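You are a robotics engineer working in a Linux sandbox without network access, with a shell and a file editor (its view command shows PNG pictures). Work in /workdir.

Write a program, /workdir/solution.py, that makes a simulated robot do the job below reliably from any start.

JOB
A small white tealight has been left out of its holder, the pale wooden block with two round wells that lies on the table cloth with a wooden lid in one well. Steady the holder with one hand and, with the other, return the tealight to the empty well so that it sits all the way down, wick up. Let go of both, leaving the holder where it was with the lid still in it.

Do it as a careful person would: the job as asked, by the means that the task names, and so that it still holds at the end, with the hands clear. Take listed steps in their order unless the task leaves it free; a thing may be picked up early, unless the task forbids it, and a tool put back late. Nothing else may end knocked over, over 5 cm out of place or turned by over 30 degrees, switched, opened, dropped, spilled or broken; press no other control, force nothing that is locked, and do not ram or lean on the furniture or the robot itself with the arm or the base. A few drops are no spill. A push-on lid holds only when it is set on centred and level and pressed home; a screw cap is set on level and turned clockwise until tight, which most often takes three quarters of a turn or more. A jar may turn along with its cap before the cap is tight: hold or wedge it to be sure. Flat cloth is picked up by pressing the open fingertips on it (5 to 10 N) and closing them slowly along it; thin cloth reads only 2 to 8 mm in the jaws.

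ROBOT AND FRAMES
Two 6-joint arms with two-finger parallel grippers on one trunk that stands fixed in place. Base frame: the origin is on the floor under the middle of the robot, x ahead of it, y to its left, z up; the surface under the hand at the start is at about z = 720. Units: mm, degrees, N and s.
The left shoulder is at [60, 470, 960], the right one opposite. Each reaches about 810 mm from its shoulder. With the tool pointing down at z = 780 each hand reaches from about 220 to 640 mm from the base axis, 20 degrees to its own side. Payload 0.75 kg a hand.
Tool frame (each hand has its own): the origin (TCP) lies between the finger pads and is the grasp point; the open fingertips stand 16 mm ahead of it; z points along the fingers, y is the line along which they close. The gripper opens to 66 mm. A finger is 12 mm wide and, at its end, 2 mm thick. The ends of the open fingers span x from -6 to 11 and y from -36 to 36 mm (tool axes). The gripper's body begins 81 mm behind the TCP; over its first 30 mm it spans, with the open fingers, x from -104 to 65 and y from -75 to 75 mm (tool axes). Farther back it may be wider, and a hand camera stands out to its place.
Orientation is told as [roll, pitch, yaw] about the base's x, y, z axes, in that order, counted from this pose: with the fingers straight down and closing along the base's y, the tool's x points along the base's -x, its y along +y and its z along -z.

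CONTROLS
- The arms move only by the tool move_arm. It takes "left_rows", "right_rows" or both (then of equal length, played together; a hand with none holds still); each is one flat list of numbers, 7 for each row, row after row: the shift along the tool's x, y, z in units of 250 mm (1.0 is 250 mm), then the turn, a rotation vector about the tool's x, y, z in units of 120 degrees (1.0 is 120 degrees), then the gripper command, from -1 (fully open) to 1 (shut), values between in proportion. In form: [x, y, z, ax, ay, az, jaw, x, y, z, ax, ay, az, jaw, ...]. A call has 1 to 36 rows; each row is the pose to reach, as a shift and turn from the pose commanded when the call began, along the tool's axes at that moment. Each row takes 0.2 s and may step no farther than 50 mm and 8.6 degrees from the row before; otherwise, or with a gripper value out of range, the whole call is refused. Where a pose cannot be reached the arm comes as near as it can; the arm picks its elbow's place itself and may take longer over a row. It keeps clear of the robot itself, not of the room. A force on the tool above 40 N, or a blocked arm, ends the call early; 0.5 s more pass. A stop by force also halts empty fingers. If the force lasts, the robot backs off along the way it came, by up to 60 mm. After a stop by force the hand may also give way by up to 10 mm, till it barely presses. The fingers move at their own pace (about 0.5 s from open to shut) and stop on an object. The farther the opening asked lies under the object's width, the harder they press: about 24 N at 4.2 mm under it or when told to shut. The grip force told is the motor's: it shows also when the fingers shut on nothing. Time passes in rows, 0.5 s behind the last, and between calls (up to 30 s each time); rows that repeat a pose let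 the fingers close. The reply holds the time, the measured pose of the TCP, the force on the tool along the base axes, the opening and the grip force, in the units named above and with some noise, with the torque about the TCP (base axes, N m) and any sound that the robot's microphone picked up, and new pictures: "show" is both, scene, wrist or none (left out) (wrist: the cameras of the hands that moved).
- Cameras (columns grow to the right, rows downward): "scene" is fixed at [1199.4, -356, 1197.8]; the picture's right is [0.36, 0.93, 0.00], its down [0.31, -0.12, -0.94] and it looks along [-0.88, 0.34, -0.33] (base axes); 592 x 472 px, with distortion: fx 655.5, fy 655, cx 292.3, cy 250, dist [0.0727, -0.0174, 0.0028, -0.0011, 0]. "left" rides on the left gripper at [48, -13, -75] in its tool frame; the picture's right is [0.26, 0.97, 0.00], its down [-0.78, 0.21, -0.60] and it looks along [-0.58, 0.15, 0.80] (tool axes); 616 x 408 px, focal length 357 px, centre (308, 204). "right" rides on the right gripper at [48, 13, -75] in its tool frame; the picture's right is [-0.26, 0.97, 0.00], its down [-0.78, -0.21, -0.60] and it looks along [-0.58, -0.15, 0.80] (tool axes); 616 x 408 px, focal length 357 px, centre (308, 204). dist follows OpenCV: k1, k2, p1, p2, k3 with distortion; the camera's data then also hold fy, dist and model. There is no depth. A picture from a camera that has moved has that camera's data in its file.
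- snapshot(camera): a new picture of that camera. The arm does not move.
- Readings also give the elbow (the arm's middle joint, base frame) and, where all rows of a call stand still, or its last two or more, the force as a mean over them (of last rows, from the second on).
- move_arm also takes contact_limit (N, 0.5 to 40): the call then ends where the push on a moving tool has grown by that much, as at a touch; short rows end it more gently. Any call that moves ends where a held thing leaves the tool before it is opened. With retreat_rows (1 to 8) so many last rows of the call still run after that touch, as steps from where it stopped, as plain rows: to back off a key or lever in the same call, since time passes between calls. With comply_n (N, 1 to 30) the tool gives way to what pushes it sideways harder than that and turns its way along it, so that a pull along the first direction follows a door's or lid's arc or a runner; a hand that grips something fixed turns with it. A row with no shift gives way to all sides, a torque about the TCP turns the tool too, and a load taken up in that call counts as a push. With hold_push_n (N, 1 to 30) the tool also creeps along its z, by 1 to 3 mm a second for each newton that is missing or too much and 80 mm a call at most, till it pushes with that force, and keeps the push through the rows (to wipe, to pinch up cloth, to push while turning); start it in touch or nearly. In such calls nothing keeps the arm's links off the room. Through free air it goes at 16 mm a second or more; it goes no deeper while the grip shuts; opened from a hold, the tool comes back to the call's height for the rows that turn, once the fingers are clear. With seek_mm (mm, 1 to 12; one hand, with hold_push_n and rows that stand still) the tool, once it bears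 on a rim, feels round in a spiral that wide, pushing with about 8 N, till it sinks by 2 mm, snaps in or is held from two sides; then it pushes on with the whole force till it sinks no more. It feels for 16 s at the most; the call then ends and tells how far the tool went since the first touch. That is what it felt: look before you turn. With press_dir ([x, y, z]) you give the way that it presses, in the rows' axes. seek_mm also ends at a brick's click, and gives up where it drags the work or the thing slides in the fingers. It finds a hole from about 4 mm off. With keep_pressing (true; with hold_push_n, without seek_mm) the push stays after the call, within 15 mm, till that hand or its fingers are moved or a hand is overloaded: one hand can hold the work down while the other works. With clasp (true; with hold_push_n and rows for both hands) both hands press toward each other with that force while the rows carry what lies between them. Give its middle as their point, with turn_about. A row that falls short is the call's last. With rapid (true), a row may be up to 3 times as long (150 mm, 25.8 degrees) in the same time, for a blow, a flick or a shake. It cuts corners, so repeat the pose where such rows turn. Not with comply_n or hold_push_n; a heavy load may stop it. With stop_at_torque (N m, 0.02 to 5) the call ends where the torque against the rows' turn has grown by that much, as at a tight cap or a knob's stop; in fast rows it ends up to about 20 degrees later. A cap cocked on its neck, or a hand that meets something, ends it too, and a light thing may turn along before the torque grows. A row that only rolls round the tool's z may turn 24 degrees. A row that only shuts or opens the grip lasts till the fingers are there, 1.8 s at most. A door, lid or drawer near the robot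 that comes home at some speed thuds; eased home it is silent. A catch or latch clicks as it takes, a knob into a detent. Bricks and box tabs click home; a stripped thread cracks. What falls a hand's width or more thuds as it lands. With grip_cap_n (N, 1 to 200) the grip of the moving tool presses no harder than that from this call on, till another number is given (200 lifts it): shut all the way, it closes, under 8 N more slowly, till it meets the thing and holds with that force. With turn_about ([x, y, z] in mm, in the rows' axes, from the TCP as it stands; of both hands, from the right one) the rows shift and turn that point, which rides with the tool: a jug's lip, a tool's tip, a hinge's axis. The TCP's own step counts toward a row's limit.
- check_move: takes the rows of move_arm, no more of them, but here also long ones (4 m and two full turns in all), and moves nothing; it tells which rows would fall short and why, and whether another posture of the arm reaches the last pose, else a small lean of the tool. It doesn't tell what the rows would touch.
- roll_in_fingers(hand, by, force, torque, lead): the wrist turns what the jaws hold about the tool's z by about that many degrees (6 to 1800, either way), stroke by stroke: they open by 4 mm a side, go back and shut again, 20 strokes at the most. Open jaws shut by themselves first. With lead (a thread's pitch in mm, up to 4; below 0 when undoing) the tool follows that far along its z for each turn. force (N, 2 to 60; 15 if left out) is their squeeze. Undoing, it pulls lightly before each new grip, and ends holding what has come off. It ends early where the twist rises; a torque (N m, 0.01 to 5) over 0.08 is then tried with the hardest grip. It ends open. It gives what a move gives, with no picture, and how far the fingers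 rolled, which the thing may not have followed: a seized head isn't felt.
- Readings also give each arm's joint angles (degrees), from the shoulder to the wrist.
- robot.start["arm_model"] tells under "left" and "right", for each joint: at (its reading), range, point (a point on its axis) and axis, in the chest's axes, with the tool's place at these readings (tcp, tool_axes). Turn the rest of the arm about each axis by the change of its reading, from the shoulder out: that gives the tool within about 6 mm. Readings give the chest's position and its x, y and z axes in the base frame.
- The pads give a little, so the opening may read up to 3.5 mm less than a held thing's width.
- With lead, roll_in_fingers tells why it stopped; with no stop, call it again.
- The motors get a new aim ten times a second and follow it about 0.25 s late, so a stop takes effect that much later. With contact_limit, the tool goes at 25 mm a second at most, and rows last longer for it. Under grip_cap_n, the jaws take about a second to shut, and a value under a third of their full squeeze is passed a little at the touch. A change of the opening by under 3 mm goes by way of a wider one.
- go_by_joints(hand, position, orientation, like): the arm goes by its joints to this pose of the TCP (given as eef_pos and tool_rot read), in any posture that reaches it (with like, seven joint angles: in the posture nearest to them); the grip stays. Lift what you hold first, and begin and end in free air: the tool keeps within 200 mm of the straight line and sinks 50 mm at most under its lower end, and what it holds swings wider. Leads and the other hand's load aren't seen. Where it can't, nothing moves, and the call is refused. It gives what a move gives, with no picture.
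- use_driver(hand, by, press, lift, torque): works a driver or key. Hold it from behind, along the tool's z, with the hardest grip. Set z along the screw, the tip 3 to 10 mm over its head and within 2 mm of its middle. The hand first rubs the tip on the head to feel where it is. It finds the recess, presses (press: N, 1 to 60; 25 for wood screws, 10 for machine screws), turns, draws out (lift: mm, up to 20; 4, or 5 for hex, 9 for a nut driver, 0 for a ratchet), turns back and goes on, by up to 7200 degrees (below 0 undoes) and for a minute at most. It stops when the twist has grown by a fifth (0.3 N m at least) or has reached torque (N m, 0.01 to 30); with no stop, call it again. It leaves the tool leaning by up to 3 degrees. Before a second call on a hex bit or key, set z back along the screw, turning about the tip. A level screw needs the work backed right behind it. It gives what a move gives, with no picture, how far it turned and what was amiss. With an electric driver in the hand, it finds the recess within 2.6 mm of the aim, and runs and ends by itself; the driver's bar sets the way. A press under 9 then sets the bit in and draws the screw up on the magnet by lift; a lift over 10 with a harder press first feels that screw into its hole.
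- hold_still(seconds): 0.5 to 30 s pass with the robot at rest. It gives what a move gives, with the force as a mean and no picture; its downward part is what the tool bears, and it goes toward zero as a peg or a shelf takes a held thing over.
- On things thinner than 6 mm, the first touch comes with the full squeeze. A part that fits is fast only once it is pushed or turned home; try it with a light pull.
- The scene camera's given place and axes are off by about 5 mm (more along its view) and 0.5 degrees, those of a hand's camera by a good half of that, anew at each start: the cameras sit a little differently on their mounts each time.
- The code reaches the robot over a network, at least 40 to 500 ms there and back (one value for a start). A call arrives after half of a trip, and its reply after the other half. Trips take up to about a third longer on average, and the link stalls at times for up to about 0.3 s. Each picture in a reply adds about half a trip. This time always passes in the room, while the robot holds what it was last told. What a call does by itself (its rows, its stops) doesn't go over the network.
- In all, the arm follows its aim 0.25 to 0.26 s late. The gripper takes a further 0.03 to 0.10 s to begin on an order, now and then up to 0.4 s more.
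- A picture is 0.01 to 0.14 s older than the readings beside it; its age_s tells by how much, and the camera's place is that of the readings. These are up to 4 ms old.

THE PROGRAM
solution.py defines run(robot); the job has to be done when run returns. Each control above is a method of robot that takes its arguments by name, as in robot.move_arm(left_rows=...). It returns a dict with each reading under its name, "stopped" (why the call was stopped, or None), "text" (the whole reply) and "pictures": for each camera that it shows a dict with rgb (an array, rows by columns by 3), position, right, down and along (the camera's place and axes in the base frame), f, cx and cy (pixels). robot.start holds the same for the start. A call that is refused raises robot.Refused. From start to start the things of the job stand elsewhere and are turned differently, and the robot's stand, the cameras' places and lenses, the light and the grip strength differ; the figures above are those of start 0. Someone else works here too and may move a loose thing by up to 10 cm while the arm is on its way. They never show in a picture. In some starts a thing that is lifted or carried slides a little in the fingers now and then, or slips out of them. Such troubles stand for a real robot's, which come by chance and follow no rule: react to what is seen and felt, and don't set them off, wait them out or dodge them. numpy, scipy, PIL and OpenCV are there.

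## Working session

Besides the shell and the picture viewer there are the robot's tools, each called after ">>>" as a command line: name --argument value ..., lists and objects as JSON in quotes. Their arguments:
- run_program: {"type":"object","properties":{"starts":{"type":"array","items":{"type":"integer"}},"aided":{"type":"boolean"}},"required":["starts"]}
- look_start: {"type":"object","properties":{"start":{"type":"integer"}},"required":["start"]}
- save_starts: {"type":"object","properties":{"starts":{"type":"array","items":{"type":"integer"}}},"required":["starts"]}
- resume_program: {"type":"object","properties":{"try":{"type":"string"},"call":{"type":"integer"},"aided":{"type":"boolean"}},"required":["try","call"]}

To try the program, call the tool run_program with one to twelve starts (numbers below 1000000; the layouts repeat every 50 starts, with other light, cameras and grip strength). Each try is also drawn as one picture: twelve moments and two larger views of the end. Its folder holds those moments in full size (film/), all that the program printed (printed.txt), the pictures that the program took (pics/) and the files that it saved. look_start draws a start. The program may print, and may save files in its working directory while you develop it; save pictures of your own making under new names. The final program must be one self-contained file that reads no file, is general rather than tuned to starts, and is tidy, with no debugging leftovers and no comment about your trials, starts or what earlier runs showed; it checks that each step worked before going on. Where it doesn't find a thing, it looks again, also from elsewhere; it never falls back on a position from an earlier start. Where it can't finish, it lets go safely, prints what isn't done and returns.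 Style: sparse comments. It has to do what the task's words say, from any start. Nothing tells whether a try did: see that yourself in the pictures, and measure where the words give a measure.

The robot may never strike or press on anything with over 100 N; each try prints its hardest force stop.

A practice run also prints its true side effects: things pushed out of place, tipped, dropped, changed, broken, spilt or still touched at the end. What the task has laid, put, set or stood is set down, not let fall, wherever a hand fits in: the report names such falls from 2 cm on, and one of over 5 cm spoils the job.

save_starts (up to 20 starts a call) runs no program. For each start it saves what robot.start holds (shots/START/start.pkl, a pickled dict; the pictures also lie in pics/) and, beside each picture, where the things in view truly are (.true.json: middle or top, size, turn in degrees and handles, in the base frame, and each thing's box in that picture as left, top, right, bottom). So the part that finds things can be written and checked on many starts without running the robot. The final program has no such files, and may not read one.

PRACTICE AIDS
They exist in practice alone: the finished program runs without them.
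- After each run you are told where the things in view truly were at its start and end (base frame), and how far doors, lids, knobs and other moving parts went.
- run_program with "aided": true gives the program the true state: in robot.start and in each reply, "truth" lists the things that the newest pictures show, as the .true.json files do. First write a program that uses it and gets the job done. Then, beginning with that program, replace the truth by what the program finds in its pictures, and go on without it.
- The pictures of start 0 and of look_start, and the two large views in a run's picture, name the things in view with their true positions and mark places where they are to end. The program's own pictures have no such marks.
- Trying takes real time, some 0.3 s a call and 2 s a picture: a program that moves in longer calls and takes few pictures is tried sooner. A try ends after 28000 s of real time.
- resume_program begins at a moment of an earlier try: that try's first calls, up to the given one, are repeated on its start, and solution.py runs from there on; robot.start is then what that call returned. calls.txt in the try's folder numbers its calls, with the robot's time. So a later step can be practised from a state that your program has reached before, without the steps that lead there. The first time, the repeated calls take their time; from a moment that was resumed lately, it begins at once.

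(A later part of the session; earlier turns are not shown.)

```bash
cd /workdir && cat dev/see.py dev/act.py > solution.py && wc solution.py && awk 'length>120' solution.py | wc -l && cat dev/see.py
```

```text
 1390  8240 64242 solution.py
0
"""Puts the tealight back into its holder's empty well while the other hand steadies the holder.

Edge models of the holder, the tealight and the fingers are fitted to the pictures. Each hand is steered by what its
own camera shows, so that the errors of its readings cancel out. A holder that only one hand can reach is moved
within reach of both and put back afterwards. Units: mm, degrees and N.
"""
import copy
import itertools
from collections import namedtuple
from functools import partial

import cv2
import numpy as np
from scipy.ndimage import gaussian_filter1d
from scipy.spatial.transform import Rotation

TABLE_Z = 720.0
BLOCK = np.array([92.0, 45.0, 33.8])
BLOCK_ROUND = 1.0
WELL_R, WELL_X, WELL_DEPTH = 20.0, 22.0, 18.0
CUP_R, CUP_H, WAX_DROP, WICK_H = 19.0, 16.0, 2.0, 5.0
CLUTTER_HEIGHT = 32.0
HEIGHT_ERRORS = (0, -10, -20, 10, -5, -15, -27)
EX, EY, UP = np.eye(3)
LIGHT, WARM, BLUE = 0, 1, 2
CELL = 1.5
SEARCH_X, SEARCH_Y = np.arange(140, 720, CELL), np.arange(-450, 450, CELL)

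# A pose, the share of the visible edges that agree with it, and the share of the edges that are visible.
Fit = namedtuple('Fit', 'R t support seen', defaults=(0.0, 0.0))


def unit(v):
    return v / (np.linalg.norm(v, axis=-1, keepdims=True) + 1e-12)


def turn(rotvec_deg):
    return Rotation.from_rotvec(rotvec_deg, degrees=True).as_matrix()


def turn_of(R):
    return Rotation.from_matrix(R).as_rotvec(degrees=True)


def angle_between(a, b):
    return np.degrees(np.arccos(np.clip(a @ b, -1, 1)))


def sample(image, uv):
    """Bilinear samples of a float image at points of any shape (..., 2)."""
    flat = uv.reshape(-1, 2).astype(np.float32)
    grid = np.resize(flat, (len(flat) // 1024 + 1, 1024, 2))
    out = cv2.remap(image, grid, None, cv2.INTER_LINEAR, borderMode=cv2.BORDER_REPLICATE)
    return out.reshape(-1)[:len(flat)].reshape(uv.shape[:-1])


class View:
    """A picture and its camera, with colours taken relative to the cloth."""

    def __init__(self, pic, mount=None):
        self.C = np.array(pic['position'], float)
        self.R = Rotation.from_matrix(np.array([pic['right'], pic['down'], pic['along']], float).T).as_matrix()
        if mount is not None:
            self.C, self.R = self.C + self.R @ mount[0], self.R @ mount[1]
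        self.f = np.array([pic['f'], pic.get('fy') or pic['f']], float)
        self.c = np.array([pic['cx'], pic['cy']]) - 0.5
        self.dist = pic.get('dist')
        rgb = cv2.GaussianBlur(np.asarray(pic['rgb'], np.float32), (0, 0), 0.6)
        self.size = np.array(rgb.shape[1::-1])
        rgb /= self.cloth_colour(rgb)
        self.light = rgb @ np.float32([0.3, 0.55, 0.15])
        self.warm = (rgb[..., 0] + rgb[..., 1]) / 2 - rgb[..., 2]
        self.red = rgb[..., 0] - rgb[..., 1]
        self.channels = [self.light, 1.5 * self.warm, np.ascontiguousarray(rgb[..., 2])]
        dark = (self.light < 0.36) & (cv2.blur(self.warm, (3, 3)) < 0.18 * self.light + 0.01)
        dark = cv2.morphologyEx(dark.astype(np.uint8), cv2.MORPH_OPEN, np.ones((7, 7), np.uint8))
        self.hidden = cv2.dilate(dark, np.ones((5, 5), np.uint8)).astype(np.float32)

    def cloth_colour(self, rgb):
        u, v = np.meshgrid(np.arange(2, self.size[0], 5), np.arange(2, self.size[1], 5))
        P = self.on_plane(np.stack([u, v], -1).astype(float), TABLE_Z)
        near = (abs(P[..., 0] - 480) < 230) & (abs(P[..., 1]) < 280)
        px = rgb[v, u][near] if near.sum() > 150 else rgb[v, u].reshape(-1, 3)
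        return np.maximum(np.median(px[px[:, 2] >= np.percentile(px[:, 2], 65)], 0), 20)

    def depth(self, P):
        return (P - self.C) @ self.R[:, 2]

    def project(self, P):
        q = (P - self.C) @ self.R
        xy = q[..., :2] / np.maximum(q[..., 2:], 1.0)
        if self.dist is not None:
            k1, k2, p1, p2, k3 = self.dist
            x, y = xy[..., 0], xy[..., 1]
            r2 = np.minimum(x * x + y * y, 1.5)
            xy = xy * (1 + r2 * (k1 + r2 * (k2 + r2 * k3)))[..., None] + np.stack(
                [2 * p1 * x * y + p2 * (r2 + 2 * x * x), p1 * (r2 + 2 * y * y) + 2 * p2 * x * y], -1)
        return xy * self.f + self.c

    def on_plane(self, uv, z):
        xy = (uv - self.c) / self.f
        if self.dist is not None:
            xy = xy / (1 + self.dist[0] * (xy ** 2).sum(-1, keepdims=True))
        ray = np.concatenate([xy, np.ones_like(xy[..., :1])], -1) @ self.R.T
        return self.C + ray * ((z - self.C[2]) / np.minimum(ray[..., 2:], -1e-3))

    def without(self, outline):
        """The same view with the convex hull of some points masked out."""
        other = copy.copy(self)
        other.hidden = self.hidden.copy()
        hull = cv2.convexHull(np.round(np.clip(self.project(outline), -2000, 2000)).astype(np.int32))
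        cv2.fillConvexPoly(other.hidden, hull, 1)
        cv2.polylines(other.hidden, [hull], True, 1, 5)
        return other

    def sees(self, uv):
        inside = ((uv > 2) & (uv < self.size - 3)).all(-1)
        return inside & (sample(self.hidden, uv) < 0.5)


def edge(points, along, outward, channel, sign, weight=1.0, pad=0.0):
    """Rows of a model's edge: point, tangent, outward way, channel, sign of the step, weight, rounding."""
    n = len(points)
    return np.c_[points, np.broadcast_to(along, (n, 3)), np.broadcast_to(outward, (n, 3)),
                 np.tile([channel, sign, weight, pad], (n, 1))]


def arc(centre, radius, angles, channel, sign, weight=1.0):
    out = np.c_[np.cos(angles), np.sin(angles), np.zeros(len(angles))]
    return edge(centre + radius * out, np.cross(UP, out), out, channel, sign, weight)


def holder_edges(eye):
    """Origin in the middle of the top face, x along the block."""
    angles = np.linspace(0, 2 * np.pi, 48, endpoint=False)
    parts = [arc(s * WELL_X * EX, WELL_R, angles, LIGHT, 1) for s in (-1, 1) if unit(eye)[2] > 0.15]
    middle, half = -UP * BLOCK[2] / 2, BLOCK / 2 - BLOCK_ROUND
    axes = np.eye(3)
    for k in range(3):
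        i, j = (k + 1) % 3, (k + 2) % 3
        for si in (-1, 1):
            for sj in (-1, 1):
                rel = eye - middle
                if (si * rel[i] > half[i]) == (sj * rel[j] > half[j]):
                    continue
                at = middle + si * half[i] * axes[i] + sj * half[j] * axes[j]
                steps = np.linspace(-1, 1, round(BLOCK[k] / 4))[:, None] * (half[k] - 2.5)
                weight = 0.4 if at[2] < -BLOCK[2] + 2 else 0.7
                parts.append(edge(at + steps * axes[k], axes[k], si * axes[i] + sj * axes[j],
                                  WARM, -1, weight, BLOCK_ROUND))
    return np.vstack(parts)


def place_edges(view, E, R, t):
    P = E[:, :3] @ R.T + t
    uv = view.project(P)
    along = view.project(P + 0.5 * E[:, 3:6] @ R.T) - uv
    out = view.project(P + 0.5 * E[:, 6:9] @ R.T) - uv
    normal = unit(np.c_[-along[:, 1], along[:, 0]])
    normal *= np.where((normal * out).sum(1) < 0, -1, 1)[:, None]
    pad = E[:, 12] * view.f[0] / np.maximum(view.depth(P), 1)
    return P, uv + pad[:, None] * normal, normal


def match_edges(view, E, uv, normal, reach):
    """Offset along each normal to the nearest strong step of the right sign, and its strength."""
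    steps = np.arange(-reach - 2, reach + 2.01, 0.5)
    side = np.c_[-normal[:, 1], normal[:, 0]]
    grid = (uv[:, None, None] + steps[None, :, None, None] * normal[:, None, None]
            + np.array([-1.2, 0, 1.2])[None, None, :, None] * side[:, None, None])
    profile = np.choose(E[:, 9, None].astype(int), [sample(image, grid).mean(2) for image in view.channels])
    slope = np.zeros_like(profile)
    slope[:, 2:-2] = (profile[:, 4:] + profile[:, 3:-1] - profile[:, 1:-3] - profile[:, :-4]) / 3
    slope = np.where(E[:, 10, None] == 0, gaussian_filter1d(abs(slope), 2.0, axis=1), slope * E[:, 10, None])
    slope[sample(view.hidden, grid[:, :, 1]) > 0.5] = 0
    peak = np.zeros_like(slope, bool)
    peak[:, 3:-3] = (slope[:, 3:-3] >= slope[:, 2:-4]) & (slope[:, 3:-3] > slope[:, 4:-2])
    merit = np.where(peak, np.sqrt(np.maximum(slope, 0)) * np.exp(-0.5 * (steps / (reach + 1)) ** 2), 0)
    best = np.clip(merit.argmax(1), 1, len(steps) - 2)
    rows = np.arange(len(best))
    a, b, c = slope[rows, best - 1], slope[rows, best], slope[rows, best + 1]
    offset = steps[best] + 0.5 * np.clip(0.5 * (a - c) / np.minimum(a - 2 * b + c, -1e-6), -1, 1)
    return offset, np.where(merit.max(1) > 0, b, 0)


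def slide_edges(view, E, uv, normal, reach):
    """The shift in the picture at which the model's edges meet most steps."""
    blur = max(1.0, reach / 14)
    k = np.arange(-reach, reach + 0.1, blur)
    shifts = np.stack(np.meshgrid(k, k), -1).reshape(-1, 2)
    total = np.zeros(len(shifts))
    for channel, image in enumerate(view.channels):
        use = E[:, 9] == channel
        if use.any():
            image = cv2.GaussianBlur(image, (0, 0), blur)
            at, n = uv[use] + shifts[:, None], normal[use] * blur
            step = (sample(image, at + n) - sample(image, at - n)) * view.sees(at)
            step = np.where(E[use, 10] == 0, abs(step) / 2, step * E[use, 10])
            total += np.tanh(step / 0.08) @ E[use, 11]
    return shifts[np.argmax(total - 0.1 * total.max() * (shifts ** 2).sum(1) / reach ** 2)]


def fit_model(view, model, R, t, stiff, slide=0, reaches=(6, 4, 3, 2, 2)):
    """Fits a pose to the picture's edges; stiff is the 6 x 6 weight that holds it to the guess."""
    R0, t0 = R, t
    if slide:
        E = model(R.T @ (view.C - t))
        P, uv, normal = place_edges(view, E, R, t)
        t = t + view.R[:, :2] @ (slide_edges(view, E, uv, normal, slide) / view.f) * view.depth(t)
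    for reach in reaches:
        E = model(R.T @ (view.C - t))
        P, uv, normal = place_edges(view, E, R, t)
        visible = view.sees(uv)
        offset, strength = match_edges(view, E, uv, normal, reach)
        weight = E[:, 11] * visible * np.clip((strength - 0.006) / 0.025, 0, 1)
        J = np.stack([((view.project(P + 0.1 * a) - view.project(P)) * normal).sum(1) * 10 for a in np.eye(3)], 1)
        J = np.c_[J, np.radians(np.cross(P - t, J))]
        drift = np.r_[t - t0, turn_of(R @ R0.T)]
        step = np.zeros(6)
        for scale in np.array([1.0, 0.6, 0.4, 0.3]) * reach:
            w = weight / (1 + ((offset - J @ step) / scale) ** 2) ** 2
            A = J.T @ (J * w[:, None]) + stiff
            step = np.linalg.solve(A, J.T @ (w * offset) - stiff @ drift)
        R, t = turn(step[3:]) @ R, t + step[:3]
    agree = (abs(offset - J @ step) < 1.0) * weight
    return Fit(R, t, agree.sum() / max((E[:, 11] * visible).sum(), 1), visible.mean())


def best_of(fits):
    return max(fits, key=lambda fit: fit.support)


def stiffness(shift, tilt, spin):
    shift = np.broadcast_to(shift, 3)
    return np.diag(1 / np.array([*shift, tilt, tilt, spin], float) ** 2)


def finger_edges(eye):
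    """The outline of the open fingers' ends in the tool frame."""
    parts = []
    for s in (-1, 1):
        back, front = np.array([-0.95, 32.7 * s, 15.75]), np.array([8.4, 32.9 * s, 16.25])
        k = np.linspace(2, 38, 12)[:, None]
        way = np.array([-0.36, 0.1 * s, -1])
        parts.append(edge(back + k * way, way, -EX, LIGHT, 1))
        parts.append(edge(np.linspace(back, front, 10)[1:-1], EX, UP, LIGHT, 1, 1.5))
        way = np.array([0.21, 0.4 * s, -1])
        parts.append(edge(front + [0, 1.55 * s, 0] + 0.9 * k * way, way, EX, LIGHT, 1))
    return np.vstack(parts)


def fit_mount(pic, p, R):
    """The hand camera's place and axes in the tool frame, from where it sees the open fingers."""
    view = View(pic)
    view.hidden[:] = 0
    view.channels[LIGHT] = np.log(view.light + 0.08) / 2
    fits = []
    for nearer in (0, -5, 5):
        t = p + nearer * view.R[:, 2]
        fits.append(fit_model(view, finger_edges, R, t, stiffness(4, 0.4, 0.4), slide=36, reaches=(8, 6, 4, 3, 2, 2)))
    fit = best_of(fits)
    back = R @ fit.R.T
    return view.R.T @ (p + back @ (view.C - fit.t) - view.C), view.R.T @ back @ view.R, fit.support


def cup_edges(eye):
    """Origin in the middle of the tealight's rim, z along the wick."""
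    facing = np.arctan2(eye[1], eye[0])
    graze = np.arccos(min(CUP_R / max(np.hypot(*eye[:2]), 1e-6), 1))
    close = np.linalg.norm(eye) < 135
    near = facing + np.linspace(-1, 1, 26) * max(graze - 0.1, 0.05)
    far = facing + np.pi + np.linspace(-1, 1, 30) * (np.pi - graze - 0.15)
    back = facing + np.pi + np.linspace(-1, 1, 24) * (np.pi - graze - 0.55)
    parts = [arc(0, CUP_R, far, LIGHT, 0 if close else 1),
             arc(-WAX_DROP * UP, CUP_R - 0.3, back, LIGHT, 0 if close else -1, 0.6 if close else 1)]
    if graze > 0.4:
        parts.append(arc(0, CUP_R - 0.3, near, LIGHT, 0) if close else arc(0, CUP_R, near, LIGHT, -1, 0.6))
        parts.append(arc(-CUP_H * UP, CUP_R, near, BLUE, 0 if close else -1, 0.7))
        for a in (facing - graze, facing + graze):
            out = np.array([np.cos(a), np.sin(a), 0])
            wall = CUP_R * out - np.linspace(5, CUP_H - 1.5, 5)[:, None] * UP
            parts.append(edge(wall, UP, out, BLUE, 0 if close else -1, 0.5))
    return np.vstack(parts)


def cup_outline(fit):
    ring = arc(0, CUP_R, np.linspace(0, 2 * np.pi, 32), LIGHT, 0)[:, :3]
    return np.vstack([ring, ring - CUP_H * UP]) @ fit.R.T + fit.t


def wick_contrast(view, fit):
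    """How much darker than the wax the wick is, and how far from white the wax is."""
    g = np.mgrid[-14:14.1:1, -14:14.1:1].reshape(2, -1).T
    g = g[np.hypot(*g.T) < 14]
    wax = view.project(np.c_[g, np.full(len(g), -WAX_DROP)] @ fit.R.T + fit.t)
    wax = wax[view.sees(wax)]
    if len(wax) < 100:
        return 0.0, 1.0
    level = np.median(sample(view.light, wax))
    stem = view.project(fit.t + (np.linspace(1.5, WICK_H - 1, 4) - WAX_DROP)[:, None] * fit.R[:, 2])
    scale = view.f[0] / view.depth(fit.t)
    shifts = np.mgrid[-2.5:2.6:0.25, -2.5:2.6:0.25].reshape(2, -1).T * scale
    at = stem + shifts[:, None]
    wick = np.where(view.sees(at), sample(view.light, at), level).mean(1).min()
    tint = np.hypot(np.median(sample(view.warm, wax)), np.median(sample(view.red, wax)))
    return 1 - wick / level, max(tint / level, 0.7 - level)


def top_view(view, image, z):
    x, y = np.meshgrid(SEARCH_X, SEARCH_Y, indexing='ij')
    P = np.stack([x, y, np.full_like(x, z)], -1)
    uv = view.project(P)
    return sample(image, uv), view.sees(uv) & (view.depth(P) > 40)


def map_at(image, points):
    return sample(image, (points[:, 1::-1] - [SEARCH_Y[0], SEARCH_X[0]]) / CELL)


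def free_cloth(view):
    """A map of how far the bare cloth is seen to extend round each point."""
    detail = cv2.blur(abs(view.light - cv2.GaussianBlur(view.light, (0, 0), 3)), (3, 3))
    tint = cv2.blur(np.hypot(view.warm, view.red), (5, 5))
    bare, valid = top_view(view, np.float32((view.light > 0.55) & (tint < 0.13) & (detail < 0.05)), TABLE_Z)
    return CELL * cv2.distanceTransform(np.uint8(valid & (bare > 0.5)), cv2.DIST_L2, 5)


def ring_peaks(response, z, count):
    peaks = np.argwhere((response == cv2.dilate(response, np.ones((13, 13), np.uint8))) & (response > 0))
    peaks = peaks[np.argsort(-response[tuple(peaks.T)])][:count]
    return [np.array([SEARCH_X[i], SEARCH_Y[j], z]) for i, j in peaks]


def ring_kernel(radius, width):
    x, y = np.meshgrid(*[np.arange(-18, 19) * CELL] * 2, indexing='ij')
    r = np.hypot(x, y) + 1e-6
    ring = np.exp(-0.5 * ((r - radius) / width) ** 2)
    return (ring / ring.sum()).astype(np.float32), (x / r).astype(np.float32), (y / r).astype(np.float32)


def loose(view):
    """How freely a thing on the table may seem to lie in this camera."""
    return stiffness((40, 40, 3), 0.7, 20) if view.dist is not None else stiffness((40, 40, 15), 4, 20)


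def search_at_heights(view, z, candidates, quality, least, sure):
    """The best candidate; to a hand's camera, whose place is not well known, things may seem higher or lower."""
    best, merit = None, least
    for error in HEIGHT_ERRORS if view.dist is None else (0,):
        for fit in candidates(view, z + error):
            if abs(fit.t[2] - z) < 35 and angle_between(fit.R[:, 2], UP) < 11 and quality(view, fit) > merit:
                best, merit = fit, quality(view, fit)
        if merit > sure:
            break
    return best


def holder_candidates(view, z):
    light, valid = top_view(view, view.light, z)
    warm, _ = top_view(view, view.warm, z)
    gx, gy = np.gradient(cv2.GaussianBlur(light, (0, 0), 1))
    norm = valid * (warm > 0.06) / (np.hypot(gx, gy) + 0.02)
    ring, cx, cy = ring_kernel(WELL_R, 2.0)
    wells = cv2.filter2D(gx * norm, -1, ring * cx) + cv2.filter2D(gy * norm, -1, ring * cy)
    for well in ring_peaks(wells, z, 4):
        angles = np.radians(np.arange(0, 360, 5))
        ways = np.c_[np.cos(angles), np.sin(angles), 0 * angles]
        k = np.argmax(map_at(wells, well + 2 * WELL_X * ways))
        yield fit_model(view, holder_edges, turn(np.degrees(angles[k]) * UP), well + WELL_X * ways[k], loose(view),
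                        reaches=(9, 7, 5, 4, 3, 2, 2))


def holder_quality(view, fit):
    return fit.support * min(fit.seen / 0.6, 1) * (0.9 + 0.1 * fit.seen)


def search_holder(view):
    return search_at_heights(view, TABLE_Z + BLOCK[2], holder_candidates, holder_quality, 0.68, 0.87)


def follow_holder(view, guess):
    for lower in (0, 4, -4, 8, 12, 16):
        fit = fit_model(view, holder_edges, guess.R, guess.t - lower * UP, stiffness(5, 1, 1), slide=20)
        if fit.support > 0.45:
            return fit
    return None


def misplacement(holder, origin):
    shift, spin = np.linalg.norm((holder.t - origin.t)[:2]), angle_between(holder.R[:, 0], origin.R[:, 0])
    return f'it is {shift:.0f} mm and {spin:.0f} degrees off' if shift > 15 or spin > 12 else None


def empty_side(view, fit):
    """Positive where the well at +x is the empty one: its far wall stays dark all the way down."""
    eye = fit.R.T @ (view.C - fit.t)
    levels = []
    for s in (1, -1):
        g = np.mgrid[-17:17.1:1, -17:17.1:1].reshape(2, -1).T
        g = g[np.hypot(*g.T) < 17]
        lid = np.c_[g + [s * WELL_X, 0], np.full(len(g), -8.0)]
        mouth = lid + (eye - lid) * (8 / (eye[2] + 8))
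        uv = view.project(lid[np.hypot(mouth[:, 0] - s * WELL_X, mouth[:, 1]) < WELL_R - 2] @ fit.R.T + fit.t)
        uv = uv[view.sees(uv)] if len(uv) else uv
        if len(uv) < 40:
            return 0.0
        levels.append(np.mean(sample(view.light + 2 * view.red, uv)))
    return levels[1] - levels[0]


def cup_quality(view, fit):
    wick, tint = wick_contrast(view, fit)
    need = min(0.07 * view.f[0] / view.depth(fit.t), 0.2)
    return fit.support * min(wick / need, 1) * (tint < 0.13) * (fit.seen > 0.6)


def wall_tint(view, fit):
    eye = fit.R.T @ (view.C - fit.t)
    angles = np.arctan2(eye[1], eye[0]) + np.linspace(-1.1, 1.1, 15)
    wall = np.vstack([arc(-depth * UP, CUP_R, angles, LIGHT, 0)[:, :3] for depth in (4, 7, 10, 13)])
    uv = view.project(wall @ fit.R.T + fit.t)
    return np.mean(np.hypot(sample(view.warm, uv), sample(view.red, uv)) * view.sees(uv))


def cup_candidates(view, z):
    light, valid = top_view(view, view.light, z - 1)
    colour, _ = top_view(view, cv2.blur(np.hypot(view.warm, view.red), (3, 3)), z - 1)
    valid = cv2.erode((valid & (colour < 0.12) & (cv2.blur(light, (5, 5)) > 0.5)).astype(np.uint8), np.ones((3, 3)))
    detail = cv2.GaussianBlur(light, (0, 0), 0.6) - cv2.GaussianBlur(light, (0, 0), 1.6)
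    detail = np.tanh((detail / 0.03) ** 2) * valid
    response = cv2.filter2D(detail, -1, ring_kernel(CUP_R - 0.5, 1.8)[0] - 0.7 * ring_kernel(12, 1.5)[0]
                            + 0.15 * ring_kernel(0, 2.5)[0])
    for t in ring_peaks(response, z, 6):
        scale = view.f[0] / view.depth(t)
        fit = fit_model(view, cup_edges, np.eye(3), t, loose(view), slide=max(5, 5 * scale), reaches=(5, 4, 3, 2, 2))
        if unit(view.C - fit.t) @ fit.R[:, 2] > 0.26 and wall_tint(view, fit) < 0.18:
            yield fit


def search_cup(view, ground=TABLE_Z):
    return search_at_heights(view, ground + CUP_H, cup_candidates, cup_quality, 0.5, 0.8)


def follow_cup(view, guess):
    fit = fit_model(view, cup_edges, guess.R, guess.t, stiffness(5, 1, 20), slide=20)
    quality = cup_quality(view, fit)
    other = search_cup(view, guess.t[2] - CUP_H) if quality < 0.7 else None
    if other and cup_quality(view, other) > quality + 0.1:
        return other
    return fit if quality > 0.45 else other


def holder_distance(fit, points):
    """Distance of points from the block; below zero inside it."""
    beyond = abs((points - fit.t) @ fit.R + BLOCK[2] / 2 * UP) - BLOCK / 2
    return np.linalg.norm(np.maximum(beyond, 0), axis=-1) + np.minimum(beyond.max(-1), 0)


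def obstacles_near(view, ground, holder):
    """The distance of points from the holder and from what else stands, seen by its colour, round a spot."""
    k = np.arange(-120.0, 121)
    grid = np.stack([*np.meshgrid(k, k), np.zeros((len(k), len(k)))], -1) @ ground.R.T + ground.t
    solid = holder_distance(holder, grid) > 15
    for height in (6, 26):
        uv = view.project(grid + height * ground.R[:, 2])
        solid &= view.sees(uv) & (sample(view.warm, uv) > 0.25 * sample(view.light, uv))
    solid = cv2.morphologyEx(np.uint8(solid), cv2.MORPH_OPEN, np.ones((5, 5), np.uint8))
    outside, inside = (cv2.distanceTransform(mask, cv2.DIST_L2, 5) for mask in (1 - solid, solid))
    room = np.minimum(outside - inside, 100)

    def distance(points):
        local = (points - ground.t) @ ground.R
        others = np.maximum(sample(room, local[:, :2] - k[0]), local[:, 2] - CLUTTER_HEIGHT)
        return np.minimum(holder_distance(holder, points), others)

    return distance


def well_of(holder):
    return holder.t + WELL_X * holder.R[:, 0]


def sunk_cup_edges(eye):
    far = np.arctan2(eye[1], eye[0]) + np.pi + np.linspace(-2, 2, 40)
    return arc(0, CUP_R, far, BLUE, -1)


def is_bare(view, holder):
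    """Whether the holder's top shows as wood all round the wells."""
    g = np.mgrid[-44:44.1:1, -20.5:20.6:1].reshape(2, -1).T
    g = g[np.hypot(abs(g[:, 0]) - WELL_X, g[:, 1]) > WELL_R + 1.2]
    uv = view.project(np.c_[g, np.zeros(len(g))] @ holder.R.T + holder.t)
    pale = sample(view.warm, uv) < 0.1 * sample(view.light, uv)
    return (pale & view.sees(uv)).mean() < 0.015


def is_seated(view, holder, tolerance=2.5):
    """Whether a tealight stands wick up on the floor of the well."""
    up = holder.R[:, 2]
    seat = well_of(holder) - (WELL_DEPTH - CUP_H) * up
    fit = fit_model(view, sunk_cup_edges, holder.R, seat, stiffness((1, 1, 6), 2, 20), reaches=(10, 7, 5, 3, 2, 2))
    return bool(is_bare(view, holder) and cup_quality(view, fit) > 0.5 and (fit.t - seat) @ up < tolerance)


def tin_edges(eye):
    """The tealight's outline in any pose and against any ground; origin in its middle."""
    facing = np.arctan2(eye[1], eye[0])
    graze = np.arccos(min(CUP_R / max(np.hypot(*eye[:2]), 1e-6), 1))
    angles = np.linspace(-np.pi, np.pi, 48, endpoint=False)
    parts = []
    for s in (-1, 1):
        shown = angles if s * eye[2] > CUP_H / 2 else angles[abs(angles) < graze]
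        parts.append(arc(s * CUP_H / 2 * UP, CUP_R, facing + shown, BLUE, 0))
        out = np.array([np.cos(facing + s * graze), np.sin(facing + s * graze), 0])
        if graze > 0.4:
            parts.append(edge(CUP_R * out + np.linspace(-6, 6, 6)[:, None] * UP, UP, out, BLUE, 0))
    return np.vstack(parts)


def search_cocked(view, holder):
    """A tealight that is caught aslant in the well's mouth; origin in its middle."""
    up = holder.R[:, 2]
    blue = cv2.GaussianBlur(view.channels[BLUE], (0, 0), 2)
    guesses = []
    for tilt, way, height in itertools.product(range(10, 71, 10), np.radians(range(0, 360, 15)), (2.5, -2)):
        R, t = holder.R @ turn(tilt * np.array([np.cos(way), np.sin(way), 0])), well_of(holder) + height * up

        def model(eye, R=R, t=t):
            E = tin_edges(eye)
            return E[(E[:, :3] @ R.T + t - holder.t) @ up > 0.5]

        _, uv, normal = place_edges(view, model(R.T @ (view.C - t)), R, t)
        step = abs(sample(blue, uv + 2.5 * normal) - sample(blue, uv - 2.5 * normal))
        guesses.append(((np.tanh(step / 0.1) * view.sees(uv)).sum() / (len(uv) + 20), model, R, t))
    guesses.sort(key=lambda guess: -guess[0])
    fit = best_of(fit_model(view, *guess[1:], stiffness(1.5, 6, 6), reaches=(7, 5, 3, 2, 2)) for guess in guesses[:10])
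    return fit if fit.support > 0.45 else None
```

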